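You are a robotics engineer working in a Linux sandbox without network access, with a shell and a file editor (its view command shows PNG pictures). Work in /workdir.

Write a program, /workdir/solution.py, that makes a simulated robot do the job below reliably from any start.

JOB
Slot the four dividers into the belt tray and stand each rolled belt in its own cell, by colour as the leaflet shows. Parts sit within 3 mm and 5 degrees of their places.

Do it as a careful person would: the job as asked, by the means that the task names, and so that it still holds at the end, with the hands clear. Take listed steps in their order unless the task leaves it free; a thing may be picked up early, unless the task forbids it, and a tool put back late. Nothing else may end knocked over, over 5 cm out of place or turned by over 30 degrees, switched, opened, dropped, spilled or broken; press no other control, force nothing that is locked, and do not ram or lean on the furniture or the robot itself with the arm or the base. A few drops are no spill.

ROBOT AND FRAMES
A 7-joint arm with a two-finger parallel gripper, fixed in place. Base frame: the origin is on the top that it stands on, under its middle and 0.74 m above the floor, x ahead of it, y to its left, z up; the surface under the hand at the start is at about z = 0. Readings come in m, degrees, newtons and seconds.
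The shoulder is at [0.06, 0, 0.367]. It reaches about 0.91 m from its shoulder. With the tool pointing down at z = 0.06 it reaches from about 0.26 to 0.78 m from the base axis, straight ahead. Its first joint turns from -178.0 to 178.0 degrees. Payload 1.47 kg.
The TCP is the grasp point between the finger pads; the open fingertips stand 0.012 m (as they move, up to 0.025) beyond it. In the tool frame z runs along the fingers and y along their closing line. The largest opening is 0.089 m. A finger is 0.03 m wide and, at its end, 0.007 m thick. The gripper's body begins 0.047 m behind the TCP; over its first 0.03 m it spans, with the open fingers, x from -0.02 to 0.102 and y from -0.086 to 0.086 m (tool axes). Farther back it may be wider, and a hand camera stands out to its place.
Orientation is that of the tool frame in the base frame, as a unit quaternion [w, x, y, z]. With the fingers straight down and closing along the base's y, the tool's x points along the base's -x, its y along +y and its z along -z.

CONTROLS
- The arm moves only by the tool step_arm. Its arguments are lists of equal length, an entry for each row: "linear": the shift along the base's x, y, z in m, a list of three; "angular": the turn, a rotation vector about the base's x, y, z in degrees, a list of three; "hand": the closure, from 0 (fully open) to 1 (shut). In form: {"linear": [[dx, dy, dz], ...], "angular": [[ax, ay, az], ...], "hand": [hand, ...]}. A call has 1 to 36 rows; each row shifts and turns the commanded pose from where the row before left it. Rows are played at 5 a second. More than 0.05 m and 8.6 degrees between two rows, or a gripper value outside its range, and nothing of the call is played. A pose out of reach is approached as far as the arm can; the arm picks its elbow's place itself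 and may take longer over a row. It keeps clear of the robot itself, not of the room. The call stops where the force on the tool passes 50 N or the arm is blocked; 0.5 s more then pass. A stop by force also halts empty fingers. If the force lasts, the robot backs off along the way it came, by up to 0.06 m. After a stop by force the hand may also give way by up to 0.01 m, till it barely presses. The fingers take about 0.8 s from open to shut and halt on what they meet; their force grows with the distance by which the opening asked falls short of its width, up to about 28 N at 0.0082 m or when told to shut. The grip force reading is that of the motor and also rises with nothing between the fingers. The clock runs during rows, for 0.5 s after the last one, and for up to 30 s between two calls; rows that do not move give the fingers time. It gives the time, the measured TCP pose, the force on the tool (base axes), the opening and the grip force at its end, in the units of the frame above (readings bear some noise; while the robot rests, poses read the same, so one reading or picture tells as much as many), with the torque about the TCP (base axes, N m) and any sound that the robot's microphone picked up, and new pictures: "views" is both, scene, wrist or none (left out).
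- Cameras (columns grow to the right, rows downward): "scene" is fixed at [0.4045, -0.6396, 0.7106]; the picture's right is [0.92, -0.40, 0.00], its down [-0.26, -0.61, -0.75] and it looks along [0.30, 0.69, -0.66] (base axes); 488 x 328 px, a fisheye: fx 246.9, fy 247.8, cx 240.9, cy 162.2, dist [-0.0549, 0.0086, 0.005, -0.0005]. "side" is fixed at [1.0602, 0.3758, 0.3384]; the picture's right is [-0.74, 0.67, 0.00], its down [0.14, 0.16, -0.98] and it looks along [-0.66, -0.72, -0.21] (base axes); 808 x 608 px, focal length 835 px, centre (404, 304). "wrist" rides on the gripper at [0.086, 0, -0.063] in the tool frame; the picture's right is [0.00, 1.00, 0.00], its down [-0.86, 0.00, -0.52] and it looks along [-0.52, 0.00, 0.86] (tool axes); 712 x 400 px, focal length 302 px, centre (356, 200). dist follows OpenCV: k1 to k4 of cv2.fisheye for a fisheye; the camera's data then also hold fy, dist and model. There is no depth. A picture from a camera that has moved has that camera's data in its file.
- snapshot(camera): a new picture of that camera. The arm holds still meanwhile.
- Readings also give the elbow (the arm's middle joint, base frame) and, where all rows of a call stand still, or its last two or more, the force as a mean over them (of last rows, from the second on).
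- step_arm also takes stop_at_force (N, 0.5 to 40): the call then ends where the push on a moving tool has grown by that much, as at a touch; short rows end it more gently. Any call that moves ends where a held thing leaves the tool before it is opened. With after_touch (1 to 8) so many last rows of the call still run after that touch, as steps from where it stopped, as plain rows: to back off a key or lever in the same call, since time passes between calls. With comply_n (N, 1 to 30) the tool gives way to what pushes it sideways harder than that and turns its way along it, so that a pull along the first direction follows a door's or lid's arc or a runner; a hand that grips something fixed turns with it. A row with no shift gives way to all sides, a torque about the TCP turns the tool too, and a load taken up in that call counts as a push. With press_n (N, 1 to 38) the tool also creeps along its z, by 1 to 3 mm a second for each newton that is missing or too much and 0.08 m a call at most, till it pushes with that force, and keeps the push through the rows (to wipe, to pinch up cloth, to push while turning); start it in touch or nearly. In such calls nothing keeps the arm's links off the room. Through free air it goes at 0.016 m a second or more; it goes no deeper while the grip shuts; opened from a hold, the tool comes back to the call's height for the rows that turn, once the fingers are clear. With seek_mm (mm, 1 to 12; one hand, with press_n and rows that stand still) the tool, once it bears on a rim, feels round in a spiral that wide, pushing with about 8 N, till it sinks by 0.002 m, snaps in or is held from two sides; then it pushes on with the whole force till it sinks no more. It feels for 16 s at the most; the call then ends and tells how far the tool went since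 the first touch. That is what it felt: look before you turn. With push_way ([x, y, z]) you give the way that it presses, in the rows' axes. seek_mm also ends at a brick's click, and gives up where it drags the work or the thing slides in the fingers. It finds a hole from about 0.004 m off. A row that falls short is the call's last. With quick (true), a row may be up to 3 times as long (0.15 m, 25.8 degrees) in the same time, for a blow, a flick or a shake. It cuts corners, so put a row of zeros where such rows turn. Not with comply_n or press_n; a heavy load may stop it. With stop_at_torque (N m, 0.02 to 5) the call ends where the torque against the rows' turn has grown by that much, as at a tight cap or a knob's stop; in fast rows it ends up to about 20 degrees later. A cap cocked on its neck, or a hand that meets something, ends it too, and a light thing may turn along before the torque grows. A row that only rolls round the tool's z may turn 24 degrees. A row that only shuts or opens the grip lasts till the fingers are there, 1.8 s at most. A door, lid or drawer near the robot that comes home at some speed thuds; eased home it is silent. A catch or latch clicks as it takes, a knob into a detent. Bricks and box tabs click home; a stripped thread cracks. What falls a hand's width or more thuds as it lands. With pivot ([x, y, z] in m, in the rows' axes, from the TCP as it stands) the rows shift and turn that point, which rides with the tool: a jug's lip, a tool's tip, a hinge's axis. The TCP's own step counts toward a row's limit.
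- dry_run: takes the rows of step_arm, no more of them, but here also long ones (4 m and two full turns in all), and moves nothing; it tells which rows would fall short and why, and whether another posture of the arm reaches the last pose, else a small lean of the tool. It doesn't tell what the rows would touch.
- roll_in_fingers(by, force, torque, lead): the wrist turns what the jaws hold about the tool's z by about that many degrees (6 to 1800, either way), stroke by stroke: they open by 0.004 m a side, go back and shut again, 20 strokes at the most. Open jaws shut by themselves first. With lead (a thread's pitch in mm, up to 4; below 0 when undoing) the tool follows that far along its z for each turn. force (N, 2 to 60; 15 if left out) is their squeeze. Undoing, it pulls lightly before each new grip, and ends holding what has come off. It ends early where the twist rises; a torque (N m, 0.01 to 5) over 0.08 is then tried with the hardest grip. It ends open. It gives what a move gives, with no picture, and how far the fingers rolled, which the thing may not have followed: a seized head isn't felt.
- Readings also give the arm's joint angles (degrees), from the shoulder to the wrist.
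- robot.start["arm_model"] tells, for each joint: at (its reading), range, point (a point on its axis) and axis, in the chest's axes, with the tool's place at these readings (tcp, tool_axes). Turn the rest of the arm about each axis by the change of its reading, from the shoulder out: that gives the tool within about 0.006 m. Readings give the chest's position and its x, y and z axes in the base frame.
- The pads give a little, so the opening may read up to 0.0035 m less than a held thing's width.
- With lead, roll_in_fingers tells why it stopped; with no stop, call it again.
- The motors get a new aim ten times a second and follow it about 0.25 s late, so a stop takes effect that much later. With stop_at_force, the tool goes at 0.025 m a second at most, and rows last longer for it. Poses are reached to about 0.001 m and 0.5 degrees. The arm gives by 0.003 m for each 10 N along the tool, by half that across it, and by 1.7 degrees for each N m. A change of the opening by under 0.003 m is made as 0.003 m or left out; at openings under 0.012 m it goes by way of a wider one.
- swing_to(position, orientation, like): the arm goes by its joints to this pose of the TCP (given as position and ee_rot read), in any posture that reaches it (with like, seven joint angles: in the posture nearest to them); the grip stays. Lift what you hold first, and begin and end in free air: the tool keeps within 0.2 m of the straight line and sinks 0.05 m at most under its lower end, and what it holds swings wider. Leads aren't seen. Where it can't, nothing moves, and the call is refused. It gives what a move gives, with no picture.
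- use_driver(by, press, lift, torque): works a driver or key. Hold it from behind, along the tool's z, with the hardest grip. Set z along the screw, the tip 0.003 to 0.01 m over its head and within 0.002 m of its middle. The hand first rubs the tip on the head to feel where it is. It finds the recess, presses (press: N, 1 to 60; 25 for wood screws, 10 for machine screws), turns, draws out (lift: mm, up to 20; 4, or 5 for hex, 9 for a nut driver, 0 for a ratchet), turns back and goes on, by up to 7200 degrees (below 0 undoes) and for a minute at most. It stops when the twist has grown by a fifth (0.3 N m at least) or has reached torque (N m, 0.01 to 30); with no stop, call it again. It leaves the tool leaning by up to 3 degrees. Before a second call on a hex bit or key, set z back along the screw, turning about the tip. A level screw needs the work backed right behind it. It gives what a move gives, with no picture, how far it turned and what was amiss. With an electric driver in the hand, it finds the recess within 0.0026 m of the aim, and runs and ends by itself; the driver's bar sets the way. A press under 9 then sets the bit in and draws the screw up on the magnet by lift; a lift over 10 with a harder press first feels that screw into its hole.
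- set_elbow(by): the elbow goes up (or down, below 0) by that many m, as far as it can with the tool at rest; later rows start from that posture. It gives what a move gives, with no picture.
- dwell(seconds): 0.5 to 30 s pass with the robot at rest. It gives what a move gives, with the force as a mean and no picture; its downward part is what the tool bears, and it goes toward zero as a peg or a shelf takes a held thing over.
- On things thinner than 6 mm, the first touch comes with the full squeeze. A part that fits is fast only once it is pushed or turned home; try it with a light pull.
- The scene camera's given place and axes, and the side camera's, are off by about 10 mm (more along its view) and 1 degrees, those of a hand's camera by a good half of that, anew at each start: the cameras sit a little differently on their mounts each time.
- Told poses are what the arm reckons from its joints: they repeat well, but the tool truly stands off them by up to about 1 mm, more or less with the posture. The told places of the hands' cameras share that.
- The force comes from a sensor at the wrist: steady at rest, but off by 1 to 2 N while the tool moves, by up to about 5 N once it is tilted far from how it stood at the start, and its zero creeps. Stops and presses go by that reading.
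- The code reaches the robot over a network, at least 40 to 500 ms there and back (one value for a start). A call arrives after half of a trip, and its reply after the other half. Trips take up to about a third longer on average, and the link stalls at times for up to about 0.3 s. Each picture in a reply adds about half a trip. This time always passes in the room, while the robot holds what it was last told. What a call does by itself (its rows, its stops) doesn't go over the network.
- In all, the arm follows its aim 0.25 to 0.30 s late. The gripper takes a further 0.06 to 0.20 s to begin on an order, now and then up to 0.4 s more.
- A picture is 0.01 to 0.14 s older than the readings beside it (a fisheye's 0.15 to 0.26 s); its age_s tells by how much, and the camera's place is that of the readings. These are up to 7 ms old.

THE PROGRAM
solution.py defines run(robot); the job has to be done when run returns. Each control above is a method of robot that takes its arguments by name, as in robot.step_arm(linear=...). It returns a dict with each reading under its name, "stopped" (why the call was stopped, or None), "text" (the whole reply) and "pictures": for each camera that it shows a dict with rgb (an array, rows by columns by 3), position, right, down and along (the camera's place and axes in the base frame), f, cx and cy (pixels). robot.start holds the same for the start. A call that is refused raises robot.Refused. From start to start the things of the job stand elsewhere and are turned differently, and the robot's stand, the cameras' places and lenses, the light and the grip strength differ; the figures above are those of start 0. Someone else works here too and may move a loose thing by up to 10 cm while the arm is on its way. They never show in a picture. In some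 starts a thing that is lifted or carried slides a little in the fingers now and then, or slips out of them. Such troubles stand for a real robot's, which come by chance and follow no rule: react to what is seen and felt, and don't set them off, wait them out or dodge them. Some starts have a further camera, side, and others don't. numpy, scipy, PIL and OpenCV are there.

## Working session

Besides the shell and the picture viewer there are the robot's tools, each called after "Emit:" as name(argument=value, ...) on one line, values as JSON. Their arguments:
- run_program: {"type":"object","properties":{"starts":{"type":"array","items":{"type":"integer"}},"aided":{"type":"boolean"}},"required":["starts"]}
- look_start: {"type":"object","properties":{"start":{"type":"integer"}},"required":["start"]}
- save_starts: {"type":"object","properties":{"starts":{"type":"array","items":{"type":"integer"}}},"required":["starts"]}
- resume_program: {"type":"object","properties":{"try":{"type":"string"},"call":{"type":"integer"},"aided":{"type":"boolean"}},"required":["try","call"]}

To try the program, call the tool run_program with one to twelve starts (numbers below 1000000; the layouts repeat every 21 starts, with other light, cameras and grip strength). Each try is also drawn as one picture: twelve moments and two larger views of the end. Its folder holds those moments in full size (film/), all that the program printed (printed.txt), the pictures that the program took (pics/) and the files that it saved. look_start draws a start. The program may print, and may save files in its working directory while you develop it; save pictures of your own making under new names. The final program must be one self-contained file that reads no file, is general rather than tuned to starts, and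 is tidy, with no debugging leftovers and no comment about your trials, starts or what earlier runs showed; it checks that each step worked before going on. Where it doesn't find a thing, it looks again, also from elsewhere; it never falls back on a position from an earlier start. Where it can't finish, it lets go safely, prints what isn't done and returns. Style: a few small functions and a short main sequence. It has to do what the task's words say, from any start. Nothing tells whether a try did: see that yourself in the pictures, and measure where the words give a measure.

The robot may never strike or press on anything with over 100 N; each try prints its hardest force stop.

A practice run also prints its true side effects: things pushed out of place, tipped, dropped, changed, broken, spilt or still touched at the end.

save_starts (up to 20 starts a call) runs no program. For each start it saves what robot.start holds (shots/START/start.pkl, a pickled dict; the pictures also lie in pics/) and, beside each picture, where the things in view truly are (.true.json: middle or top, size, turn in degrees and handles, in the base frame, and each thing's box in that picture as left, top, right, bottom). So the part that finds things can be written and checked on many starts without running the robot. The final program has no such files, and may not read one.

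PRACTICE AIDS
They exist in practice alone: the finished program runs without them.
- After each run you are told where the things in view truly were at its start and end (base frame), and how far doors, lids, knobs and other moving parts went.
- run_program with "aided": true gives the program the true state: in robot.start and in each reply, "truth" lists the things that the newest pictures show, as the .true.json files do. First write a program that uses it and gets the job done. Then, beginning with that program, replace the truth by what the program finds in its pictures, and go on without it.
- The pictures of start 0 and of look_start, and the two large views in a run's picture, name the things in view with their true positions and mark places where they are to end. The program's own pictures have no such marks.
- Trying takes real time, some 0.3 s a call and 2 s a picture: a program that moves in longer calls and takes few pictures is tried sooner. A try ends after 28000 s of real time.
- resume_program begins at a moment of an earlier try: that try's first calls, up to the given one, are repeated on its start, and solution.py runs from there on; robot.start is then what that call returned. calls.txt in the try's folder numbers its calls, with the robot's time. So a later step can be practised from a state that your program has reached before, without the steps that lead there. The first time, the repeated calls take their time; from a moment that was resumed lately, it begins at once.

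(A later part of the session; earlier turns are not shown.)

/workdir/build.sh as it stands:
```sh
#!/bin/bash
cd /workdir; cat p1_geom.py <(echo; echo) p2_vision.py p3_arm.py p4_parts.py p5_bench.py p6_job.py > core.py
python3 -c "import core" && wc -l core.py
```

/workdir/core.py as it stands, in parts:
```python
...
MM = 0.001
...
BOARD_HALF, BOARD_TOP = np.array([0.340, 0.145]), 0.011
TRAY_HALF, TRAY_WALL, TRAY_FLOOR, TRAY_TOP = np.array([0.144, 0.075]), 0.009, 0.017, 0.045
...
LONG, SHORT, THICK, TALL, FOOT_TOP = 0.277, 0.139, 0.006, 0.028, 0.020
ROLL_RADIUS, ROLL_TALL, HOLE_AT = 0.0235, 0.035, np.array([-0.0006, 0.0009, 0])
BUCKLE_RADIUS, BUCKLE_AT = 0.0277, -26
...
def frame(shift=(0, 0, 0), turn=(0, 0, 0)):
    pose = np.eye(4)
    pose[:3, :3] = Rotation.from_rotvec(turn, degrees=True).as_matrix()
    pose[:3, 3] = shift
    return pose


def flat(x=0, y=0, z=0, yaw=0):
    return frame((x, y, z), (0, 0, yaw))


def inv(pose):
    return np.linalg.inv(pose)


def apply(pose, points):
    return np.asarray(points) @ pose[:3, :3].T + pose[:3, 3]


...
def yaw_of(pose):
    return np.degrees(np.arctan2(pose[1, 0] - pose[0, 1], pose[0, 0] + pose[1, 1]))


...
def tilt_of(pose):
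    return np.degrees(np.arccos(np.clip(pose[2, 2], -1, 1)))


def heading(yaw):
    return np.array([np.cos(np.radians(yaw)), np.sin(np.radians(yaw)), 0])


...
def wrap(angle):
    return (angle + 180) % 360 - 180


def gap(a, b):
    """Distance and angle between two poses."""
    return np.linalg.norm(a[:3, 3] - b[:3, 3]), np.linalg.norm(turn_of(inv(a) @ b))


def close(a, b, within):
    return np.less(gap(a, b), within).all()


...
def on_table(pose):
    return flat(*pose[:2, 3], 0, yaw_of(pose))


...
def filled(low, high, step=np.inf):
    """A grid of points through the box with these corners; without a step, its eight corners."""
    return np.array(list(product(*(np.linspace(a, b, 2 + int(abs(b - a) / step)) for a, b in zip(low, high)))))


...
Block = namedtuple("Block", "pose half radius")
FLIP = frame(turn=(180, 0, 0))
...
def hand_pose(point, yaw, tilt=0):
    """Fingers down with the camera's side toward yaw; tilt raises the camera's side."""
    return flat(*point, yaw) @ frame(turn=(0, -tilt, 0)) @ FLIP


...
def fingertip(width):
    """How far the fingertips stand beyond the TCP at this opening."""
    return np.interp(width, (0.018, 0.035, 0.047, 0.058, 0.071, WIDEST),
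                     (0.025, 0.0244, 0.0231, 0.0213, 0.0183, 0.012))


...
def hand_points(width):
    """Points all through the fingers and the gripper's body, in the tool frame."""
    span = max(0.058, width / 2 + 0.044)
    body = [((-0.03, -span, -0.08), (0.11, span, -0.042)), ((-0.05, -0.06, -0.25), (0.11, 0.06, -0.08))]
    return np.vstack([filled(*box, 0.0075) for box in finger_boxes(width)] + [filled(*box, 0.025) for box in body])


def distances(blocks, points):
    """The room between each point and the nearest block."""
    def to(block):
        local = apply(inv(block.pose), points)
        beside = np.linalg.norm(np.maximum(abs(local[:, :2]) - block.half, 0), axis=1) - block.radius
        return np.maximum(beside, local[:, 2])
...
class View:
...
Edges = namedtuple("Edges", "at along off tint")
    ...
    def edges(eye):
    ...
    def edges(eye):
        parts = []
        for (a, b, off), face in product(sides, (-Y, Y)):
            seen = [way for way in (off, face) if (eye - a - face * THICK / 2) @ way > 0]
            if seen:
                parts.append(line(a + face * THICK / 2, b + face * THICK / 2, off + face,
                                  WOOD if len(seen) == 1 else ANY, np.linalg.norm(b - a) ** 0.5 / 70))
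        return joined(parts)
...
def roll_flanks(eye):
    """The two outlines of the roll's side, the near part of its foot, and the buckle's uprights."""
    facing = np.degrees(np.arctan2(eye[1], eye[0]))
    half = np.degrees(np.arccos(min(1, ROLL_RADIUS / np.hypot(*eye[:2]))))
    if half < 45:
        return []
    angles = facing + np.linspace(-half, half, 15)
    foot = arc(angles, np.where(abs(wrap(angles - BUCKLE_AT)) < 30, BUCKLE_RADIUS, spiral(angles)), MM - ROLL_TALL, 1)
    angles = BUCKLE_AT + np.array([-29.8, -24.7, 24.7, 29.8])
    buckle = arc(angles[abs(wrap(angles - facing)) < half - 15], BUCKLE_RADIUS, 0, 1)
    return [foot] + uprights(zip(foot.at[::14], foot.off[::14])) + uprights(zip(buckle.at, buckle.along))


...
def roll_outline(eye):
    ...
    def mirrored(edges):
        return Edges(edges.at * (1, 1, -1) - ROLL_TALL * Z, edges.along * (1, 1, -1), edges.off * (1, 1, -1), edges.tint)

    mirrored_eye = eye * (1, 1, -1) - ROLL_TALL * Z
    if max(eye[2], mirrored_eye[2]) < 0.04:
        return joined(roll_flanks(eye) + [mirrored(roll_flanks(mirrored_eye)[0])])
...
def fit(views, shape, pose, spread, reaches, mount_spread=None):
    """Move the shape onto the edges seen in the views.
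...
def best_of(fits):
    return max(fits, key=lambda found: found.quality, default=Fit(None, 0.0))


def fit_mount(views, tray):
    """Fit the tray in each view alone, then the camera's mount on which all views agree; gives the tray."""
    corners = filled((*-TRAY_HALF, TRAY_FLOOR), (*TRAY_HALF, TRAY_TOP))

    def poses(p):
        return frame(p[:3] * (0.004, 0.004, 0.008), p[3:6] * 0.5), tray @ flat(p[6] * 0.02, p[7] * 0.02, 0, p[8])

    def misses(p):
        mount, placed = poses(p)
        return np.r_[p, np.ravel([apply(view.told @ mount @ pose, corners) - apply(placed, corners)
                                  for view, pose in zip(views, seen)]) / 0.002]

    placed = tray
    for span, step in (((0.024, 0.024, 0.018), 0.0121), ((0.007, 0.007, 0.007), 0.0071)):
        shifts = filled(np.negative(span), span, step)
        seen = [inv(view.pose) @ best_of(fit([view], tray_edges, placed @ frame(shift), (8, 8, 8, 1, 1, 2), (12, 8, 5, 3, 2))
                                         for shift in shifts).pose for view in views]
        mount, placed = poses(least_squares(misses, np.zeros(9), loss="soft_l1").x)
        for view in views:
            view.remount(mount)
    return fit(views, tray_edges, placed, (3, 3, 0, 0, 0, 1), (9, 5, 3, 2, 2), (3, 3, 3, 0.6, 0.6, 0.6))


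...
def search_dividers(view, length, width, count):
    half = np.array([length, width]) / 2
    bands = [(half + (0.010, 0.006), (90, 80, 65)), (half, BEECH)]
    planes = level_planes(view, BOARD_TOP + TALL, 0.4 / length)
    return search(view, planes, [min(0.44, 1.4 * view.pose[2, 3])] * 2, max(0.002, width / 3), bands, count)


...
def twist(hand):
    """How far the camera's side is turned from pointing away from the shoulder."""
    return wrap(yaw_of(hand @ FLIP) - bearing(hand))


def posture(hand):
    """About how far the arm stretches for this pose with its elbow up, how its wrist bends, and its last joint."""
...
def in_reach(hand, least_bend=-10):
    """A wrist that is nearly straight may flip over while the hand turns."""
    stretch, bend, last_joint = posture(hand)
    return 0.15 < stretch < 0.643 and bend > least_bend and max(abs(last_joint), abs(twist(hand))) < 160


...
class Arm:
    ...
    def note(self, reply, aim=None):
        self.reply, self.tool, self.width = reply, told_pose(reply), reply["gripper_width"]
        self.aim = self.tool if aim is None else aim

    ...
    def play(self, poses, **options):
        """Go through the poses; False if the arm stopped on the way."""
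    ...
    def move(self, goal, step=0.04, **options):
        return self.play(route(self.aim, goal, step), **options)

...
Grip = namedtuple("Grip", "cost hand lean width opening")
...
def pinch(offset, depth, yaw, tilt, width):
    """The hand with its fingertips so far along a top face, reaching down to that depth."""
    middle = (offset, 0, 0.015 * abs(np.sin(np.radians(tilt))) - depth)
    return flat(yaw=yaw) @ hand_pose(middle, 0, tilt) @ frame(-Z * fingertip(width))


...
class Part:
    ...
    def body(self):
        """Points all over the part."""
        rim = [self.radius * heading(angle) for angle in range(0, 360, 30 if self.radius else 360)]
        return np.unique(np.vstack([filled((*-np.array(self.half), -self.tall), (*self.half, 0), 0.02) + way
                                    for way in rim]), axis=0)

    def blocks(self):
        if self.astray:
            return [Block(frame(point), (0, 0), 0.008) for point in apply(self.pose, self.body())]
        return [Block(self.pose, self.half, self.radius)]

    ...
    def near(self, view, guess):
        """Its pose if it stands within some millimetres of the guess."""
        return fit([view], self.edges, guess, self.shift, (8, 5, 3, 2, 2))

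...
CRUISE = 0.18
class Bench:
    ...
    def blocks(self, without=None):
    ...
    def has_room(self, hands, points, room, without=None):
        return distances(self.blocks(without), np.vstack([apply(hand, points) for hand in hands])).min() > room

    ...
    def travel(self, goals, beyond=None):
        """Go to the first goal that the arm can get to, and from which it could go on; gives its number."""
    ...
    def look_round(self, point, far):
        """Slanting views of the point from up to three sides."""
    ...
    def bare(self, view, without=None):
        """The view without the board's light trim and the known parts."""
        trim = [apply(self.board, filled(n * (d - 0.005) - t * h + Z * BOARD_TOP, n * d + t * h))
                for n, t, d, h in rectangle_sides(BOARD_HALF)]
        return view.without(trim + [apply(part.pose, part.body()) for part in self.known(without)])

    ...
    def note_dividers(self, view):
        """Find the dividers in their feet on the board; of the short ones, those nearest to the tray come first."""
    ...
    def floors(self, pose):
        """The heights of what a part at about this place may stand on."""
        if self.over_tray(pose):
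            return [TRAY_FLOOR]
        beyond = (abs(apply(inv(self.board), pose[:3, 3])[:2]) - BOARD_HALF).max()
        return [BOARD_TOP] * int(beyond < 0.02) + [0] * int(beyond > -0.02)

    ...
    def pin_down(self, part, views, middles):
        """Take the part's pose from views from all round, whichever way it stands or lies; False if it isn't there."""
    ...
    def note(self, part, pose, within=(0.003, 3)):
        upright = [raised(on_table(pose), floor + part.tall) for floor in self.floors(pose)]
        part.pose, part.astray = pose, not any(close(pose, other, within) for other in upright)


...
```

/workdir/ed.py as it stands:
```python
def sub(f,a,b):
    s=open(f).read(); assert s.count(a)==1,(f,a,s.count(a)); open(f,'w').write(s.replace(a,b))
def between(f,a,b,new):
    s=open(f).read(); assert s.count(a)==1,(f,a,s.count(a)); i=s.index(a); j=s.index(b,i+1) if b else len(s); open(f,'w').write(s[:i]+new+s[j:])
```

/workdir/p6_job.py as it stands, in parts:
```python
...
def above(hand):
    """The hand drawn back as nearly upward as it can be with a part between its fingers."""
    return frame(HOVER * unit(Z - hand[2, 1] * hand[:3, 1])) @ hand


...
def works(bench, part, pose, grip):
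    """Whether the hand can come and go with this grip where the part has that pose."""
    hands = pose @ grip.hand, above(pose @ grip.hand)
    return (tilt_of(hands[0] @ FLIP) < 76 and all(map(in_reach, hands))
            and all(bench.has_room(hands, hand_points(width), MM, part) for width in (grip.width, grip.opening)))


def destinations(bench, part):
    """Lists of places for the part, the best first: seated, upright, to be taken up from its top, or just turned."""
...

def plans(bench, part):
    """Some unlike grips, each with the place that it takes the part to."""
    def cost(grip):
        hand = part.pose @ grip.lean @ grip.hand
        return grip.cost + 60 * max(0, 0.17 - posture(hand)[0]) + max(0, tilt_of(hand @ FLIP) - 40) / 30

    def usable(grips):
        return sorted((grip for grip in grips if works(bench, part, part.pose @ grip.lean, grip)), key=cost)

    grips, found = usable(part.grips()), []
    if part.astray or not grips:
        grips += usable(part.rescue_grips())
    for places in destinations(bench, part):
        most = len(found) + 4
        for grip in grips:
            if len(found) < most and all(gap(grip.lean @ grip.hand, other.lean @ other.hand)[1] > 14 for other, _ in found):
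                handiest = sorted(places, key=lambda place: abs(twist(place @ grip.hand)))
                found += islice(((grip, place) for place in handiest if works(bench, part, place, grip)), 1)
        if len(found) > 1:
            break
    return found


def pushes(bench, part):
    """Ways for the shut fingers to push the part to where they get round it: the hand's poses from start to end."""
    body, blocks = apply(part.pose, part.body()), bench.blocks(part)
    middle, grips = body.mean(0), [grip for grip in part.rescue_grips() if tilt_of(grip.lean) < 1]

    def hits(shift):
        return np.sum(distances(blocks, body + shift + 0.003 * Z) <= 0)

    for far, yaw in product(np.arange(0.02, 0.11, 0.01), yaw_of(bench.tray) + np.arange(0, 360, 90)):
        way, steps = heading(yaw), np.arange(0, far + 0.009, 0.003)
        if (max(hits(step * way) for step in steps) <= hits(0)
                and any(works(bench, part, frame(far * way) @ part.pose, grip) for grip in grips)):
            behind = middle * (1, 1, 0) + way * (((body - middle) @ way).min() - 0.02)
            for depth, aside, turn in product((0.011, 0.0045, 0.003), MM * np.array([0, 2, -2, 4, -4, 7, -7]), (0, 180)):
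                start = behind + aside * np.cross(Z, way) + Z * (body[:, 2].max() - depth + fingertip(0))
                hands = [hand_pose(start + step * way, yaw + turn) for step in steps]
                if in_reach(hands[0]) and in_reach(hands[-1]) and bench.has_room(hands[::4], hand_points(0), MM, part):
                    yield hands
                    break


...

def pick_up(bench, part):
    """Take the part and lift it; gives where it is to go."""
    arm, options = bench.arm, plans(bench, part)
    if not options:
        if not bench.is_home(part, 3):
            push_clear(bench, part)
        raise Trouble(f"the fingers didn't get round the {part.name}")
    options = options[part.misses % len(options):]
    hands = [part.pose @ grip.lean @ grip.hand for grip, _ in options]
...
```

```bash
cd /workdir && cat p4_parts.py && cat p5_bench.py
```

```text
# ---------------------------------------------------------------- the parts

# The hand's pose in the part's frame, a lean of the whole hand that lasts only until the part is lifted,
# the part's width between the pads, and the opening with which the hand comes and goes.
Grip = namedtuple("Grip", "cost hand lean width opening")
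STANDING, LEANING = (2, 2, 0, 0, 0, 8), (3, 3, 4, 6, 6, 8)


def pinch(offset, depth, yaw, tilt, width):
    """The hand with its fingertips so far along a top face, reaching down to that depth."""
    middle = (offset, 0, 0.015 * abs(np.sin(np.radians(tilt))) - depth)
    return flat(yaw=yaw) @ hand_pose(middle, 0, tilt) @ frame(-Z * fingertip(width))


def leaning(angle, depth):
    return frame(-depth * Z, angle * X) @ frame(depth * Z)


class Part:
    """A loose part: seats are its right poses in the tray's frame, and pose is where it was last seen.

    It is astray while it isn't known to stand upright on the mat, the table or the tray's floor.
    """
    pose, astray, misses, doubt, release_turn = None, False, 0, 0.06, 0

    def body(self):
        """Points all over the part."""
        rim = [self.radius * heading(angle) for angle in range(0, 360, 30 if self.radius else 360)]
        return np.unique(np.vstack([filled((*-np.array(self.half), -self.tall), (*self.half, 0), 0.02) + way
                                    for way in rim]), axis=0)

    def blocks(self):
        if self.astray:
            return [Block(frame(point), (0, 0), 0.008) for point in apply(self.pose, self.body())]
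        return [Block(self.pose, self.half, self.radius)]

    def middle(self, pose):
        return pose @ flat(z=-self.tall / 2)

    def seat_like(self, pose, tray):
        """The seat that is turned most like that pose."""
        return min((tray @ seat for seat in self.seats), key=lambda seat: gap(pose, seat)[1])

    def near(self, view, guess):
        """Its pose if it stands within some millimetres of the guess."""
        return fit([view], self.edges, guess, self.shift, (8, 5, 3, 2, 2))

    def anyhow(self, views, middles, blocks, white):
        """Its pose outside the blocks, whichever way it stands or lies, with its middle near one of these frames."""
        top = flat(z=self.tall / 2)
        core = apply(inv(top), 0.6 * apply(top, self.body()))

        def plausible(found):
            points = apply(found.pose, core)
            rgb = np.vstack([rgb[shown] for rgb, shown in (view.colours(view.pixels(points[None])) for view in views)])
            return (np.mean(distances(blocks, points) <= 0) < 0.3
                    and coloured(rgb, self.colour, white).sum() > 0.55 * len(rgb))

        def ranked(starts, reaches):
            fits = (fit(views, self.outline, start @ top, self.sway, reaches) for start in starts)
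            return sorted(filter(plausible, fits), key=lambda found: -found.quality)

        rough = ranked((middle @ stance for middle, stance in product(middles, self.stances)), (12, 8, 5, 3))
        twins = (self.middle(found.pose) @ twin for found, twin in product(rough[:3], self.twins))
        return best_of(ranked(twins, (5, 3, 2, 2)))

    def in_hand(self, views, grasp):
        """Its pose in the tool's frame: about as it was, unless it has clearly sagged or swung between the pads."""
        views, pads = [view.from_hand() for view in views], frame(apply(grasp, 0.015 * Z))
        edges = self.edges(apply(grasp, views[0].pose[:3, 3]))
        steady = fit(views, lambda eye: edges, inv(grasp), self.give, (6, 4, 3, 3))
        starts = [inv(grasp) @ pads @ frame(-sag * Z, swing * grasp[:3, 1]) @ inv(pads)
                  for sag, swing in product((0, 0.004, 0.008), range(-8, 9, 4))]
        fits = [fit(views, lambda eye: edges, start, self.slide, (8, 5, 3, 3)) for start in starts]
        slid = best_of(found for found in fits if close(found.pose, inv(grasp), (0.02, 11)))
        return slid if slid.quality > steady.quality + self.doubt else steady


class Divider(Part):
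    colour, tall, radius, opening, drop, backs = "buff", TALL, 0, 0.022, 0, (0.045, 0.02)
    shift, give, slide = (4, 3, 0, 0, 0, 2), (1, 0.5, 0.3, 0.1, 0.2, 0.3), (0.7, 0.5, 3, 0.3, 3, 0.3)
    in_cell, sway, tolerance = (0.5, 0.5, 2, 0.2, 1, 0.3), (6, 6, 6, 15, 5, 5), (0.003, 2)
    stances = [frame(aside * Y, pitch * Y) @ frame(turn=roll * X)
               for aside, pitch, roll in product((0, -0.007, 0.007), (0, -14, 14), range(0, 180, 45))]
    twins = [frame(along * X, (roll + turn) * X) for turn in (0, 180)
             for along, roll in ((0, 0), (0, -13), (0, 13), (-0.005, 0), (0.005, 0), (-0.01, 0), (0.01, 0))]
    half_turns = [frame(turn=145 * X)]

    def __init__(self, name, length, x, yaw):
        self.name, self.length, self.half = name, length, (length / 2, THICK / 2)
        self.edges, self.outline = divider_edges(length), divider_outline(length)
        self.doubt = 0.06 if length == LONG else 0.16
        self.seats = [flat(x, 0, TRAY_TOP, yaw + turn) for turn in (0, 180)]
        self.seated_edges = [line(*apply(seat, [(end, THICK / 2, 0) for end in (-length / 2, length / 2)]),
                                  seat[:3, 1], WOOD, 0.004) for seat in self.seats]
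        # Flat on the tray's front wall with the top edge standing out, where a finger gets under it.
        self.ledges = [flat(x * (LONG - length), -TRAY_HALF[1] - 0.011, TRAY_TOP + THICK / 2) @ frame(turn=90 * X) @ flat(yaw=turn)
                       for x in (0, -0.25, 0.25) for turn in (0, 180)]

    def sightings(self, view, white):
        return [found for width in (0.008, 0.022) for found in search_dividers(view, self.length, width, 3)]

    def grips(self):
        """A short divider is held off its middle, where the long one crosses it."""
        offsets = {0.0: 0, 0.035: 1, -0.035: 1} if self.length == LONG else {0.024: 0, -0.024: 1, -0.034: 2}
        return [Grip(offsets[offset] + abs(tilt - 15) / 10 + abs(lean), pinch(offset, 0.017, yaw, tilt, THICK),
                     leaning(lean, 0.008), THICK, self.opening)
                for offset, yaw, tilt, lean in product(offsets, (0, 180), (0, 15, 25, 35), range(-12, 13, 2))]

    def rescue_grips(self):
        """By the very rim of the faces, at the top or the bottom, or across the edges."""
        def grip(cost, side, offset, yaw, depth, tilt, lean, pivot, width, opening):
            return Grip(cost + abs(offset) / 0.02, side @ pinch(offset, depth, yaw, tilt, width),
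                        side @ leaning(lean, pivot) @ inv(side), width, opening)

        shares = np.array([0, 0.17, 0.33, 0.42, 0.485])
        ways = list(product(self.length * np.r_[shares, -shares[1:]], (0, 180)))
        rims, faces = (frame(), frame(-TALL * Z) @ FLIP), [leaning(side, TALL / 2) for side in (-90, 90)]
        pinches = [(0.0035, 0, 0), (0.0047, 0, 0), (0.012, 20, 0), *product((0.006, 0.009), (0,), (0, 12, -12)),
                   *product((0.009,), (0,), (24, -24))]
        return ([grip(13 + abs(abs(lean) - 18) / 10, rim, *way, 0.009, 0, lean, 0.02, THICK, self.opening)
                 for rim, way, lean in product(rims, ways, (0, 18, -18, 24, -24))]
                + [grip(15 - depth / 0.002 + tilt / 10 + abs(lean) / 4, face @ flat(z=(THICK - TALL) / 2), *way,
                        depth, tilt, lean, THICK / 2, TALL, TALL + 0.008)
                   for face, way, (depth, tilt, lean) in product(faces, ways, pinches)])


class Roll(Part):
    tall, half, radius, opening, drop, backs = ROLL_TALL, (0, 0), 0.027, 0.061, 0.009, (0,)
    shift, give, slide = (2, 2, 0.5, 0.5, 0.5, 0.3), (1.5, 1.5, 0.5, 0.5, 0.5, 1), (3, 3, 3, 4, 4, 3)
    in_cell, sway, tolerance, release_turn = (2, 2, 2, 1, 1, 3), (6, 6, 6, 12, 12, 6), (0.002, 3.3), 2
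    edges, outline, ledges = staticmethod(roll_edges), staticmethod(roll_outline), []
    stances = [frame()] + [frame(turn=lean * heading(yaw)) for lean, yaws in ((45, range(0, 360, 60)), (90, range(0, 180, 30)))
                           for yaw in yaws]
    twins = [flat(yaw=yaw) @ end for yaw in range(0, 360, 15) for end in (frame(), FLIP)]
    half_turns = [frame(turn=90 * X) @ flat(yaw=spin) for spin in range(0, 360, 45)]

    def __init__(self, colour, cell):
        self.name, self.colour = f"{colour} belt", colour
        self.seats = [flat(*cell, TRAY_FLOOR + ROLL_TALL, -87 - BUCKLE_AT)]

    def sightings(self, view, white):
        return search_colour(view, self.colour, white)

    def grips(self):
        """Best is a level grip beside the buckle, not too deep: the fingers can't open inside a cell."""
        pinches = [(0.014, tilt) for tilt in range(-20, 30, 10)] + [(0.0052, 0)] + [(0.024, t) for t in range(-20, 50, 10)]
        return [Grip(abs(np.sin(np.radians(yaw))) + abs(wrap(yaw)) / 600 + abs(tilt) / 20 + (tilt < 0) / 10
                     + 100 * abs(depth - 0.014) + 2 * (depth < 0.006),
                     pinch(0, depth, BUCKLE_AT + yaw, tilt, 2 * ROLL_RADIUS), frame(), 2 * ROLL_RADIUS, self.opening)
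                for yaw, (depth, tilt) in product(range(0, 360, 15), pinches)]

    def rescue_grips(self):
        """Round the roll's middle, from its side or from below."""
        return [Grip(8 - past / 0.003 + abs(np.sin(np.radians(yaw))) + abs(abs(tilt) - 65) / 60,
                     hand_pose(-ROLL_TALL / 2 * Z, BUCKLE_AT + yaw, tilt) @ frame((past - fingertip(2 * ROLL_RADIUS)) * Z),
                     frame(), 2 * ROLL_RADIUS, self.opening)
                for yaw, tilt, past in product(range(0, 360, 15), (50, 60, 68, 90, -90, -160, 160, 140), (0.007, 0.001, -0.006))]


# ---------------------------------------------------------------- the bench

CRUISE = 0.18


class Bench:
    """What is known of the things on the table, and the hand's ways among them."""

    def __init__(self, arm):
        self.arm, self.tray, self.board, self.white = arm, None, None, None
        self.parts = [Divider("long divider", LONG, 0, 0)] + [
            Divider(f"{name} short divider", SHORT, x, 90)
            for name, x in (("left", -PITCH), ("middle", 0), ("right", PITCH))]
        self.held, self.grip, self.grasp, self.feet = None, None, None, []

    def blocks(self, without=None):
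        blocks = ROBOT_STAND + self.feet + [Block(frame(), (9, 9), 0)]
        if self.tray is not None:
            blocks += [Block(self.tray @ frame(n * (d - TRAY_WALL / 2) + Z * TRAY_TOP),
                             (abs(n) * TRAY_WALL / 2 + t * h)[:2], 0) for n, t, d, h in rectangle_sides(TRAY_HALF)]
            blocks += [Block(raised(self.tray, TRAY_FLOOR), TRAY_HALF, 0)]
        if self.board is not None:
            blocks += [Block(raised(self.board, BOARD_TOP), BOARD_HALF, 0),
                       Block(leaflet_plane(self.board, -0.006) @ flat(y=0.155), (0.28, 0.16), 0)]
        return blocks + [block for part in self.known(without) for block in part.blocks()]

    def known(self, without=None):
        return [part for part in self.parts if part.pose is not None and part not in (without, self.held)]

    def has_room(self, hands, points, room, without=None):
        return distances(self.blocks(without), np.vstack([apply(hand, points) for hand in hands])).min() > room

    def over_tray(self, pose):
        return (abs(apply(inv(self.tray), pose[:3, 3])[:2]) < TRAY_HALF).all()

    def check_grip(self):
        part = self.held
        if part and self.arm.width < self.grip.width - 0.004:
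            self.held, part.astray = None, True
            part.pose = raised(on_table(self.arm.tool @ inv(self.grasp)), TRAY_TOP)
            raise Trouble(f"the {part.name} slipped out")

    def way_to(self, goal):
        """Up, across and down to the goal, as low as is clear of everything and easy on the wrist."""
        points = hand_points(self.arm.width)
        if self.held:
            points = np.vstack([points, apply(inv(self.grasp), self.held.body())])
        for height in np.arange(CRUISE - 0.08 * bool(self.held), 0.36, 0.02):
            up, over = (raised(hand, max(0, height - hand[2, 3])) for hand in (self.arm.aim, goal))
            across = [up] + route(up, over)
            if (height > CRUISE - MM or all(in_reach(hand, 10) for hand in across)) and self.has_room(across, points, 0.018):
                break
        return route(self.arm.aim, up) + across[1:] + route(over, goal)

    def travel(self, goals, beyond=None):
        """Go to the first goal that the arm can get to, and from which it could go on; gives its number."""
        arm = self.arm
        if not self.held:
            arm.rise_to(CRUISE)
            arm.raise_elbow()
        for fresh in (abs(arm.reply["joint angles"][4]) > 100, True) if goals else ():
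            if fresh:
                arm.unwind(bearing(self.tray))
            for number, goal in enumerate(goals[:6]):
                way = self.way_to(goal)
                if arm.can_follow(way + ([beyond[number]] if beyond else [])):
                    if not arm.play(way):
                        self.check_grip()
                        raise Trouble("the hand was stopped on its way")
                    return number
        raise Trouble("the hand can't get there")

    def look_from(self, hands):
        points = hand_points(self.arm.width)
        self.travel([hand for hand in hands if in_reach(hand, 25) and self.has_room([hand], points, 0.02)])
        return self.arm.look()

    def look_down_at(self, point, height, yaw=None):
        yaw = yaw_of(self.arm.aim @ FLIP) if yaw is None else yaw
        return self.look_from(camera_on(point, yaw + turn, height + more, tilt) for more in (0, 0.05)
                              for tilt in (31, 15, 45, 0, -15) for turn in (0, -45, 45, -90, 90, -135, 135, 180))

    def look_round(self, point, far):
        """Slanting views of the point from up to three sides."""
        views = []
        for side in bearing(frame(point)) + np.array([-110, 0, 110]):
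            with suppress(Trouble):
                views.append(self.look_from(camera_on(point, side + turn, far + more, tilt) for more in (0, 0.05)
                                            for tilt in (0, 12, 55, -15) for turn in (0, -25, 25)))
        return views

    # ---- the tray, the board and the leaflet

    def find_tray(self):
        """Look round until the tray is in view."""
        first = bearing(self.arm.aim if self.tray is None else self.tray)
        for way in wrap(first + np.array([0, 45, -45, 90, -90, 135, -135])).clip(-140, 140):
            self.arm.unwind(way)
            found = search_tray(self.arm.look())
            if found.quality > 0.55:
                facing = bearing(found.pose) - 90 if self.tray is None else yaw_of(self.tray)
                return self.move_tray(facing_like(on_table(found.pose), facing))
        raise Trouble("the tray isn't to be seen")

    def move_tray(self, pose):
        for part in self.known():
            if self.over_tray(part.pose):
                part.pose = pose @ inv(self.tray) @ part.pose
        self.tray = pose

    def is_home(self, part, slack=1):
        return (part in self.known() and not part.astray
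                and close(part.pose, part.seat_like(part.pose, self.tray), slack * np.array(part.tolerance)))

    def track_tray(self, views):
        """Follow a small shift of the tray; a dim view will do to confirm that it stands where it stood."""
        views = [view.without(apply(part.pose, part.body()) for part in self.known() if isinstance(part, Roll))
                 for view in views]
        grid = [edges for part in self.parts[:4] if self.is_home(part) for edges in part.seated_edges]
        fits = [fit(views, lambda eye: joined([tray_edges(eye)] + grid), on_table(self.tray) @ flat(*shift),
                    (3, 3, 1, 0, 0, 1), (10, 6, 4, 3, 2)) for shift in product((0, -0.005, 0.005), repeat=2)]
        found = best_of(fits) if best_of(fits).quality > fits[0].quality + 0.03 else fits[0]
        if found.quality > 0.55:
            self.move_tray(found.pose)
        return found.quality > (0.3 if gap(found.pose, self.tray)[0] < 0.002 else 0.55)

    def check_tray(self):
        if not self.track_tray([self.look_down_at(self.tray[:3, 3], 0.3)]):
            self.find_tray()

    def calibrate(self):
        """Find how the camera sits on the hand from views all round the tray; gives the view of the whole board."""
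        middle, facing = apply(self.tray, 0.04 * Z), yaw_of(self.tray) + 90
        views = [self.look_down_at(middle, 0.38, facing)]
        nearest = facing + 90 * round(wrap(bearing(self.tray) - facing) / 90)
        for turn, x in ((-90, -0.07), (0, 0), (90, 0.07)):
            spot = apply(self.tray, (x, 0, 0.04))
            views.append(self.look_from(camera_on(spot, nearest + turn, far) for far in (0.21, 0.3)))
        found = fit_mount(views, self.tray)
        if found.quality < 0.75:
            raise Trouble("the views of the tray don't agree")
        self.tray, self.arm.mount = found.pose, inv(views[0].told) @ views[0].pose
        views[0].remount(self.arm.mount)
        return views[0]

    def read_leaflet(self, overview):
        """Find the board and its leaflet, and learn from this which belt goes where."""
        found = search_board(overview)
        if found.quality < 0.3:
            raise Trouble("the board isn't to be seen")
        for turn, x in product((0, 180), (0.135, 0.05, 0.2)):
            self.board = facing_like(found.pose, yaw_of(self.tray) + turn)
            spot, facing = apply(self.board, (x, 0.177, 0.055)), yaw_of(self.board) - 90
            view = self.look_from(camera_on(spot, facing + way, 0.25) for way in (0, -20, 20, -40, 40, -70, 70))
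            panel = search_panel(view, self.board)
            self.white, colours = read_panel(view, panel.pose) if panel.quality > 0.6 else (None, None)
            if colours:
                self.tray = facing_like(self.tray, yaw_of(self.board))
                self.parts[4:] = [Roll(colour, cell) for colour, cell in zip(colours, CELLS) if colour != "buff"]
                return
        raise Trouble("the leaflet isn't to be read")

    # ---- the parts

    def holes(self, view):
        """The hole of each colour's roll in the view."""
        plane = level_planes(view, BOARD_TOP + ROLL_TALL, 180)[0]
        return {list(HUES)[hue_misfits(ring_colour(view, hole.pose), self.white)[:-1].argmin()]: hole.pose
                for hole in search_holes(view, plane, min(0.55, 2 * view.pose[2, 3]))[::-1]
                if apply(inv(self.board), hole.pose[:3, 3])[1] < BOARD_HALF[1]}

    def bare(self, view, without=None):
        """The view without the board's light trim and the known parts."""
        trim = [apply(self.board, filled(n * (d - 0.005) - t * h + Z * BOARD_TOP, n * d + t * h))
                for n, t, d, h in rectangle_sides(BOARD_HALF)]
        return view.without(trim + [apply(part.pose, part.body()) for part in self.known(without)])

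    def note_rolls(self, view):
        """Keep up with where the rolls outside the tray stand."""
        holes = {colour: hole for colour, hole in self.holes(view).items() if not self.over_tray(hole)}
        for roll in self.parts[4:]:
            if roll.colour in holes and not roll.astray and not self.is_home(roll):
                if roll.pose is None or gap(roll.pose, holes[roll.colour])[0] > 0.015:
                    roll.pose = holes[roll.colour]

    def note_dividers(self, view):
        """Find the dividers in their feet on the board; of the short ones, those nearest to the tray come first."""
        for length in (LONG, SHORT):
            parts = [part for part in self.parts[:4] if part.length == length]
            missing = [part for part in parts if part.pose is None]
            bare = self.bare(view)
            fits = [parts[0].near(bare, guess.pose) for guess in search_dividers(bare, length, THICK, 20)] if missing else []
            for found in sorted(fits, key=lambda found: -found.quality):
                on_board = (abs(apply(inv(self.board), found.pose[:3, 3])[:2]) < BOARD_HALF).all()
                if missing and on_board and found.quality > 0.62 and self.has_room([found.pose], parts[0].body() * (1, 0, 0), MM):
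                    missing.pop(0).pose = found.pose
                    self.feet += [Block(on_table(found.pose) @ flat(side * 0.368 * length, 0, FOOT_TOP), (0.01, 0.011), 0)
                                  for side in (-1, 1)]
            poses = sorted((part.pose for part in parts if part.pose is not None), key=lambda pose: gap(pose, self.tray)[0])
            for part, pose in zip(parts, poses):
                part.pose = pose

    def floors(self, pose):
        """The heights of what a part at about this place may stand on."""
        if self.over_tray(pose):
            return [TRAY_FLOOR]
        beyond = (abs(apply(inv(self.board), pose[:3, 3])[:2]) - BOARD_HALF).max()
        return [BOARD_TOP] * int(beyond < 0.02) + [0] * int(beyond > -0.02)

    def measure_roll(self, view, hole):
        """A roll stands upright, or leans off the board's edge."""
        shape = roll_top_edges if self.over_tray(hole) else roll_edges
        found = fit_roll(view, hole, shape, [(floor + ROLL_TALL, 0 * Z) for floor in self.floors(hole)], STANDING)
        local = apply(inv(self.board), hole[:3, 3])
        leans = [(0.041, 21 * self.board[:3, :3] @ np.cross(Z, n)) for n, _, d, _ in rectangle_sides(BOARD_HALF)
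                 if -0.02 < local @ n - d < 0.045]
        leaning = fit_roll(view, hole, shape, leans, LEANING)
        return leaning if leaning.quality > found.quality and tilt_of(leaning.pose) > 12 else found

    def measure(self, part, view):
        """The pose of a part that stands about where it was, or None."""
        if isinstance(part, Divider):
            found = best_of(part.near(view, raised(on_table(part.pose), floor + TALL))
                            for floor in self.floors(part.pose))
        else:
            hole = self.holes(view).get(part.colour)
            found = best_of([] if hole is None else [self.measure_roll(view, hole)])
        return found.pose if found.quality > 0.55 else None

    def stations(self, first=None):
        """Views from above: of the first pose from two sides, then over the board and the table round it."""
        spots = [] if first is None else [(*apply(inv(self.board), first[:3, 3])[:2], turn) for turn in (0, 120)]
        for x, y, turn in spots + [(-0.22, -0.08, 0), (0.22, -0.08, 0), (0, 0, 0), (-0.3, -0.05, 90), (0.25, -0.05, 90),
                                   (0, -0.25, 0), (-0.3, -0.25, 90), (0.3, -0.25, -90), (-0.45, 0, -90), (0.45, 0, 90)]:
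            with suppress(Trouble):
                yield self.look_down_at(apply(self.board, (x, y, 0.04)), 0.3, yaw_of(self.board) + 90 + turn)

    def take_stock(self, overview):
        for view in chain([overview], islice(self.stations(), 3)):
            self.note_rolls(view)
            self.note_dividers(view)
            if len(self.known()) == len(self.parts):
                return

    def confirm(self, part):
        """Look closely at where the part was last seen; True if it stands there or thereabouts."""
        for _ in range(3):
            last = part.pose
            if last is None or part.astray:
                break
            with suppress(Trouble):
                view = self.look_down_at(last[:3, 3], 0.19)
                self.note_rolls(view)
                found = self.measure(part, view)
                part.pose = part.pose if found is None else found
                if found is not None and gap(last, found)[0] < 0.03:
                    return True
            if part.pose is last:
                break
        return False

    def sight(self, part, view):
        """Level frames on the sight line to what, in this view, is most likely the part."""
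        eye, blocks = view.pose[:3, 3], self.blocks(part)
        view = self.bare(view, part)

        def likelihood(found):
            return found.quality - (0 if part.pose is None else gap(found.pose, part.pose)[0])

        seen = [found for found in part.sightings(view, self.white)
                if apply(inv(self.board), found.pose[:3, 3])[1] < BOARD_HALF[1] + 0.02]
        fits = [part.anyhow([view], [found.pose], blocks, self.white) for found in sorted(seen, key=likelihood)[-3:]]
        fits = [found for found in fits if found.quality > 0.45]
        if not fits:
            return []
        middle = part.middle(max(fits, key=likelihood).pose)
        sight = middle[:3, 3] - eye
        return [flat(*eye + sight * (z - eye[2]) / sight[2], yaw_along(middle)) for z in (0.015, 0.03, 0.045, 0.06)]

    def pin_down(self, part, views, middles):
        """Take the part's pose from views from all round, whichever way it stands or lies; False if it isn't there."""
        views, blocks = [self.bare(view, part) for view in views], self.blocks(part)
        found = part.anyhow(views, middles, blocks, self.white)
        if found.quality > 0.3:
            middle = part.middle(found.pose)
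            lower = [flat(*middle[:3, 3] - depth * Z, yaw_along(middle)) for depth in (0, 0.012, 0.024)]
            found = best_of([found, part.anyhow(views, lower, blocks, self.white)])
        if found.quality < 0.5 or len(views) < 2:
            return False
        self.note(part, found.pose)
        return True

    def locate(self, part):
        """Find the part where it stood, else wherever it has been put or has fallen."""
        if self.confirm(part):
            return
        for view in self.stations(part.pose):
            last = part.pose
            self.note_rolls(view)
            if part.pose is not last and self.confirm(part):
                return
            middles = self.sight(part, view)
            if middles and self.pin_down(part, [view] + self.look_round(middles[1][:3, 3], 0.2 + part.half[0] / 3), middles):
                return
        part.astray = True
        raise Trouble(f"the {part.name} isn't to be seen")

    def verify(self, part, pose):
        """Take this measured pose for the part's; if there is none or it isn't right, look again more closely."""
        if pose is not None:
            self.note(part, pose)
        if pose is None or not self.is_home(part):
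            self.locate(part)

    def note(self, part, pose, within=(0.003, 3)):
        upright = [raised(on_table(pose), floor + part.tall) for floor in self.floors(pose)]
        part.pose, part.astray = pose, not any(close(pose, other, within) for other in upright)
```

```bash
cd /workdir && cat ed.py && cat build.sh && python - <<'E'
from ed import *
sub('p6_job.py','''                if in_reach(hands[0]) and in_reach(hands[-1]) and bench.has_room(hands[::4], hand_points(0), MM, part):
''','''                if in_reach(hands[0]) and in_reach(hands[-1]) and bench.has_room(hands[::4], fingers, MM, part):
''')
sub('p6_job.py','''    body, blocks = apply(part.pose, part.body()), bench.blocks(part)
''','''    body, blocks, fingers = apply(part.pose, part.body()), bench.blocks(part), hand_points(0.006)
''')
E
./build.sh; awk 'length>120 {print FILENAME": "FNR": "length}' p1_geom.py p2_vision.py p3_arm.py p4_parts.py p5_bench.py p6_job.py; python -m pyflakes core.py 2>&1 | head; cat t41.py
```

```text
def sub(f,a,b):
    s=open(f).read(); assert s.count(a)==1,(f,a,s.count(a)); open(f,'w').write(s.replace(a,b))
def between(f,a,b,new):
    s=open(f).read(); assert s.count(a)==1,(f,a,s.count(a)); i=s.index(a); j=s.index(b,i+1) if b else len(s); open(f,'w').write(s[:i]+new+s[j:])
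#!/bin/bash
cd /workdir; cat p1_geom.py <(echo; echo) p2_vision.py p3_arm.py p4_parts.py p5_bench.py p6_job.py > core.py
python3 -c "import core" && wc -l core.py
1502 core.py
p2_vision.py: 201: 121
p2_vision.py: 290: 125
p4_parts.py: 99: 131
p4_parts.py: 135: 127
p4_parts.py: 149: 123
p4_parts.py: 158: 123
p4_parts.py: 160: 129
p5_bench.py: 53: 125
p5_bench.py: 194: 125
p5_bench.py: 197: 130
p5_bench.py: 199: 122
p5_bench.py: 201: 124
p5_bench.py: 305: 125
p6_job.py: 60: 124
p6_job.py: 81: 121
python3.13: No module named pyflakes
from off import *
for call in (26,52):
    b=bench_at('020_start399',call); p=b.part('long'); b.feet[:2]=[Block(b.tray@flat(x,.14,FOOT_TOP),(0.01,0.011),0) for x in (-.102,.102)]; t0=time.process_time()
    for h in islice(pushes(b,p),2): print(call,apply(inv(b.tray),[h[0][:3,3],h[-1][:3,3]])*1000,twist(h[0]),time.process_time()-t0)
b=bench_at('020_start399',52); p=b.part('long'); b.feet[:2]=[Block(b.tray@flat(x,.14,FOOT_TOP),(0.01,0.011),0) for x in (-.102,.102)]
for x,y in ((0,92),(0,89.5),(-10,95)):
    p.pose=b.tray@flat(x*MM,(y+14)*MM,0.014)@frame(turn=-90*X); t0=time.process_time(); print(x,y,len(plans(b,p)))
    for h in islice(pushes(b,p),2): print(apply(inv(b.tray),[h[0][:3,3],h[-1][:3,3]]).ravel()*1000,time.process_time()-t0)
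```

```bash
cd /workdir && python - <<'E'
from ed import *
between('p6_job.py','def plans(bench, part):','def pick_up(bench, part):','''def plans(bench, part):
    """Some unlike grips, each with the place that it takes the part to."""
    def cost(grip):
        hand = part.pose @ grip.lean @ grip.hand
        return grip.cost + 60 * max(0, 0.17 - posture(hand)[0]) + max(0, tilt_of(hand @ FLIP) - 40) / 30

    def usable(grips):
        return sorted((grip for grip in grips if works(bench, part, part.pose @ grip.lean, grip)), key=cost)

    def is_new(grip):
        return all(gap(grip.lean @ grip.hand, other.lean @ other.hand)[1] > 14 for other, _ in found)

    grips, found = usable(part.grips()), []
    if part.astray or not grips:
        grips += usable(part.rescue_grips())
    for places in destinations(bench, part):
        most = len(found) + 4
        for grip in grips:
            if len(found) < most and is_new(grip):
                handiest = sorted(places, key=lambda place: abs(twist(place @ grip.hand)))
                found += islice(((grip, place) for place in handiest if works(bench, part, place, grip)), 1)
        if len(found) > 1:
            break
    return found


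def pushes(bench, part):
    """Ways for the shut fingers to push the part to where they get round it: the hand's poses from start to end."""
    body, blocks, fingers = apply(part.pose, part.body()), bench.blocks(part), hand_points(0.006)
    middle, grips = body.mean(0), [grip for grip in part.rescue_grips() if tilt_of(grip.lean) < 1]

    def hits(shift):
        return np.sum(distances(blocks, body + shift + 0.003 * Z) <= 0)

    for far, yaw in product(np.arange(0.02, 0.11, 0.01), yaw_of(bench.tray) + np.arange(0, 360, 90)):
        way, steps = heading(yaw), np.arange(0, far + 0.009, 0.003)
        if (max(hits(step * way) for step in steps) <= hits(0)
                and any(works(bench, part, frame(far * way) @ part.pose, grip) for grip in grips)):
            behind = middle * (1, 1, 0) + way * (((body - middle) @ way).min() - 0.02)
            for depth, aside, turn in product((0.0045, 0.003), MM * np.array([0, 2, -2, 4, -4, 6, -6]), (0, 180)):
                start = behind + aside * np.cross(Z, way) + Z * (body[:, 2].max() - depth + fingertip(0))
                hands = [hand_pose(start + step * way, yaw + turn) for step in steps]
                if in_reach(hands[0]) and in_reach(hands[-1]) and bench.has_room(hands[::4], fingers, MM, part):
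                    yield hands
                    break


def push_clear(bench, part):
    """Push a part that lies too close to something out into the open."""
    arm, ways = bench.arm, list(islice(pushes(bench, part), 2))
    arm.grip(0)
    hands = ways[bench.travel([above(hands[0]) for hands in ways], [hands[0] for hands in ways])]
    if arm.move(hands[0], 0.005, stop_at_force=6) or close(arm.tool, hands[0], (0.0025, 2)):
        arm.play(hands, stop_at_force=6)
    arm.move(above(arm.aim))
    part.astray = True


''')
sub('p2_vision.py','''        return Edges(edges.at * (1, 1, -1) - ROLL_TALL * Z, edges.along * (1, 1, -1), edges.off * (1, 1, -1), edges.tint)

    mirrored_eye = eye * (1, 1, -1) - ROLL_TALL * Z
''','''        return Edges(edges.at * mirror - ROLL_TALL * Z, edges.along * mirror, edges.off * mirror, edges.tint)

    mirror = (1, 1, -1)
    mirrored_eye = eye * mirror - ROLL_TALL * Z
''')
sub('p2_vision.py','''        shifts = filled(np.negative(span), span, step)
        seen = [inv(view.pose) @ best_of(fit([view], tray_edges, placed @ frame(shift), (8, 8, 8, 1, 1, 2), (12, 8, 5, 3, 2))
                                         for shift in shifts).pose for view in views]
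''','''        starts = [placed @ frame(shift) for shift in filled(np.negative(span), span, step)]
        seen = [inv(view.pose) @ best_of(fit([view], tray_edges, start, (8, 8, 8, 1, 1, 2), (12, 8, 5, 3, 2))
                                         for start in starts).pose for view in views]
''')
sub('p4_parts.py','''        self.ledges = [flat(x * (LONG - length), -TRAY_HALF[1] - 0.011, TRAY_TOP + THICK / 2) @ frame(turn=90 * X) @ flat(yaw=turn)
                       for x in (0, -0.25, 0.25) for turn in (0, 180)]
''','''        self.ledges = [frame((share * (LONG - length), -TRAY_HALF[1] - 0.011, TRAY_TOP + THICK / 2), 90 * X)
                       @ flat(yaw=turn) for share in (0, -0.25, 0.25) for turn in (0, 180)]
''')
sub('p4_parts.py','''    stances = [frame()] + [frame(turn=lean * heading(yaw)) for lean, yaws in ((45, range(0, 360, 60)), (90, range(0, 180, 30)))
                           for yaw in yaws]
''','''    stances = [frame(turn=lean * heading(yaw))
               for lean, yaws in ((0, [0]), (45, range(0, 360, 60)), (90, range(0, 180, 30))) for yaw in yaws]
''')
between('p4_parts.py','''        """Best is a level grip beside the buckle''',None,'''        """Best is a level grip beside the buckle, not too deep: the fingers can't open inside a cell."""
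        pinches = [*product((0.014,), range(-20, 30, 10)), (0.0052, 0), *product((0.024,), range(-20, 50, 10))]
        return [Grip(abs(np.sin(np.radians(yaw))) + abs(wrap(yaw)) / 600 + abs(tilt) / 20 + (tilt < 0) / 10
                     + 100 * abs(depth - 0.014) + 2 * (depth < 0.006),
                     pinch(0, depth, BUCKLE_AT + yaw, tilt, ROLL_WIDE), frame(), ROLL_WIDE, self.opening)
                for yaw, (depth, tilt) in product(range(0, 360, 15), pinches)]

    def rescue_grips(self):
        """Round the roll's middle, from its side or from below."""
        middle, tilts = -ROLL_TALL / 2 * Z, (50, 60, 68, 90, -90, -160, 160, 140)
        return [Grip(8 - past / 0.003 + abs(np.sin(np.radians(yaw))) + abs(abs(tilt) - 65) / 60,
                     hand_pose(middle, BUCKLE_AT + yaw, tilt) @ frame((past - fingertip(ROLL_WIDE)) * Z),
                     frame(), ROLL_WIDE, self.opening)
                for yaw, tilt, past in product(range(0, 360, 15), tilts, (0.007, 0.001, -0.006))]
''')
sub('p1_geom.py','''ROLL_RADIUS, ROLL_TALL, HOLE_AT = 0.0235, 0.035, np.array([-0.0006, 0.0009, 0])''','''ROLL_WIDE, ROLL_TALL, HOLE_AT = 0.047, 0.035, np.array([-0.0006, 0.0009, 0])''')
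sub('p2_vision.py','''ROLL_RADIUS / np.hypot''','''ROLL_WIDE / 2 / np.hypot''')
sub('p5_bench.py','''            if (height > CRUISE - MM or all(in_reach(hand, 10) for hand in across)) and self.has_room(across, points, 0.018):
''','''            easy = height > CRUISE - MM or all(in_reach(hand, 10) for hand in across)
            if easy and self.has_room(across, points, 0.018):
''')
between('p5_bench.py','    def note_dividers(self, view):','    def floors(self, pose):','''    def note_dividers(self, view, length):
        """Find the dividers of this length in their feet on the board; those nearest to the tray come first."""
        parts = [part for part in self.parts[:4] if part.length == length]
        missing, view = [part for part in parts if part.pose is None], self.bare(view)
        guesses = search_dividers(view, length, THICK, 20) if missing else []
        top_edge = parts[0].body() * (1, 0, 0)
        for found in sorted((parts[0].near(view, guess.pose) for guess in guesses), key=lambda found: -found.quality):
            on_board = (abs(apply(inv(self.board), found.pose[:3, 3])[:2]) < BOARD_HALF).all()
            if missing and on_board and found.quality > 0.62 and self.has_room([found.pose], top_edge, MM):
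                missing.pop(0).pose = found.pose
                self.feet += [Block(on_table(found.pose) @ flat(side * 0.368 * length, 0, FOOT_TOP), (0.01, 0.011), 0)
                              for side in (-1, 1)]
        poses = [part.pose for part in parts if part.pose is not None]
        for part, pose in zip(parts, sorted(poses, key=lambda pose: gap(pose, self.tray)[0])):
            part.pose = pose

''')
sub('p5_bench.py','''            self.note_dividers(view)
''','''            self.note_dividers(view, LONG)
            self.note_dividers(view, SHORT)
''')
sub('p5_bench.py','''            if middles and self.pin_down(part, [view] + self.look_round(middles[1][:3, 3], 0.2 + part.half[0] / 3), middles):
                return
''','''            views = self.look_round(middles[1][:3, 3], 0.2 + part.half[0] / 3) if middles else []
            if views and self.pin_down(part, [view] + views, middles):
                return
''')
sub('p5_bench.py','''        if found.quality < 0.5 or len(views) < 2:
''','''        if found.quality < 0.5:
''')
sub('p5_bench.py','''    def note(self, part, pose, within=(0.003, 3)):
''','''    def note(self, part, pose, within=(0.003, 3)):
        """Take this pose for the part's; it is astray unless it stands upright on what lies there."""
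''')
E
grep -n "ROLL_RADIUS\|note_dividers" *.py | grep -v "^core\|_old" | cut -c1-150; ./build.sh; awk 'length>120 {print FILENAME": "FNR": "length}' core.py; OMP_NUM_THREADS=1 python t41.py; cat hooks.py | head -70
```

```text
p5_bench.py:189:    def note_dividers(self, view, length):
p5_bench.py:243:            self.note_dividers(view, LONG)
p5_bench.py:244:            self.note_dividers(view, SHORT)
1511 core.py
26 [[-139.24   86.59   59.5 ]
 [-112.24   86.59   59.5 ]] -145.48450599914082 0.132897702
26 [[-139.24   86.59   59.5 ]
 [-103.24   86.59   59.5 ]] -145.48450599914082 0.43495514399999996
0 92 0
0 89.5 0
-10 95 0
[148.5  93.   37.5 121.5  93.   37.5] 1.5174627760000003
B=C.Bench
hook(B,'find_tray',lambda v,b:say('find_tray',P(b.tray)))
hook(B,'calibrate',lambda v,b:say('calibrate',P(b.tray),b.arm.mount[:3,3]*1000,C.turn_of(b.arm.mount)))
hook(B,'read_leaflet',lambda v,b,*a:say('leaflet',rel(b.board),[p.name[:3] for p in b.parts[4:]]))
hook(B,'take_stock',lambda v,b,*a:say('stock',*[p.name[:3]+('-' if p.pose is None else str((C.apply(C.inv(b.tray),p.pose[:3,3])[:2]*1000).astype(int))) for p in b.parts]))
hook(B,'measure',lambda v,b,p,*a:say('  measure',p.name,rel(v),'q%.2f'%S['q']))
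hook(B,'track_tray',lambda v,b,*a:say('  tray',v,P(b.tray),'q%.2f'%S['q']))
hook(B,'travel',lambda v,b,*a:v and say('  travel took option',v))
hook(C,'fit',lambda v,*a:S.update(q=v.quality))
hook(C,'best_of',lambda v,*a:S.update(q=v.quality))
hook(C,'put_home',None,lambda b,p:say('== PART',p.name,'astray'*p.astray))
def _state(b,tag):
    import copy
    a=b.arm; b.arm=None; parts=b.parts; b.parts=[]
    d=dict(b.__dict__,parts=[(p.name,p.pose,p.astray) for p in parts],held=None,mount=a.mount); b.arm=a; b.parts=parts
    S.setdefault('states',{})[len(r.log)-1]=d; pickle.dump(S['states'],open('states.pkl','wb'))
def _g(v,b,p):
    _state(b,'plans')
    say('  plans',len(v),*['(%.1f w%.0f %s l%.0f -> %s)'%(g.cost,g.width*1000,H(g.hand),C.tilt_of(g.lean),rel(pl)) for g,pl in v[:2 if p.astray else 1]])
hook(C,'plans',_g)
hook(C.Arm,'unwind',lambda v,a,w:say('  unwind',a.reply['joint angles']))
hook(C,'pick_up',lambda v,b,p:say('  picked w',b.arm.width,b.arm.reply['ft_force'],b.arm.reply['joint angles']))
def _h(v,p,view,grasp):
    d=grasp@v.pose; say('  in_hand d',d[:3,3]*1000,C.turn_of(d),'q%.2f'%v.quality)
hook(C.Part,'in_hand',_h)
hook(C.Arm,'settle',lambda v,a,g:say('  settle',(a.tool-g)[:3,3]*1000))
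def _p(v,a,poses,**k):
    if not v or 'stop_at_force' in k: say('    play',v,k.get('stop_at_force',''),'dz %.1f'%((a.tool-poses[-1])[2,3]*1000),a.reply['ft_force'],a.reply['ft_torque'],(a.reply['stopped'] or '')[:50] or ('' if v else 'SHORT'))
hook(C.Arm,'play',_p)
hook(C,'push_clear',None,lambda b,p:say('  PUSH')); hook(C,'sight_in'); hook(C,'slot_in'); hook(C,'stand_in'); hook(B,'locate'); hook(B,'look_from')
def _i(v,b,parts):
    for p in parts:
        if p.pose is None: say('  inspect',p.name,'NONE'); continue
        d=C.inv(p.seat_like(p.pose,b.tray))@p.pose
        say('  inspect',p.name,d[:3,3]*1000,C.turn_of(d),'ok' if b.is_home(p) else 'OFF')
hook(C,'inspect',_i)
hook(C,'put_home')
def _n(v,p,view,guess):
    if sys._getframe(2).f_code.co_name=='pick_up': d=C.inv(guess)@v.pose; say('  hover d',d[:3,3]*1000,C.turn_of(d),'q%.2f'%v.quality)
hook(C.Part,'near',_n)
hook(C,'put_down',None,lambda b,pl:say('  PUT DOWN',len(pl),*[rel(q) for q in pl[:1]]))
hook(B,'check_grip')
def _truth(b,p,at):
    key='long' if 'long' in p.name else 'short' if 'short' in p.name else p.colour
    ts=[t for x in r.log[-12:] for t in x[2].get('truth',[]) if key in t['name']]
    if not ts: return ''
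    t=min(ts[::-1],key=lambda t:np.linalg.norm(t['centre']-at))
    return 'TRUE d%s tilt %s yaw %.0f'%(((at-t['centre'])*1000).round(1),t['tilt'],C.wrap(t['yaw']-C.yaw_of(b.tray)))
hook(B,'sight',lambda v,b,p,view:say('  sight',rel(v[1]) if v else None),lambda b,p,v:_state(b,'sight'))
hook(B,'pin_down',lambda v,b,p,views,m:say('  PIN',v,len(views),rel(p.pose),'astray'*p.astray,'q%.2f'%S['q'],_truth(b,p,p.middle(p.pose)[:3,3]) if v else ''))
```

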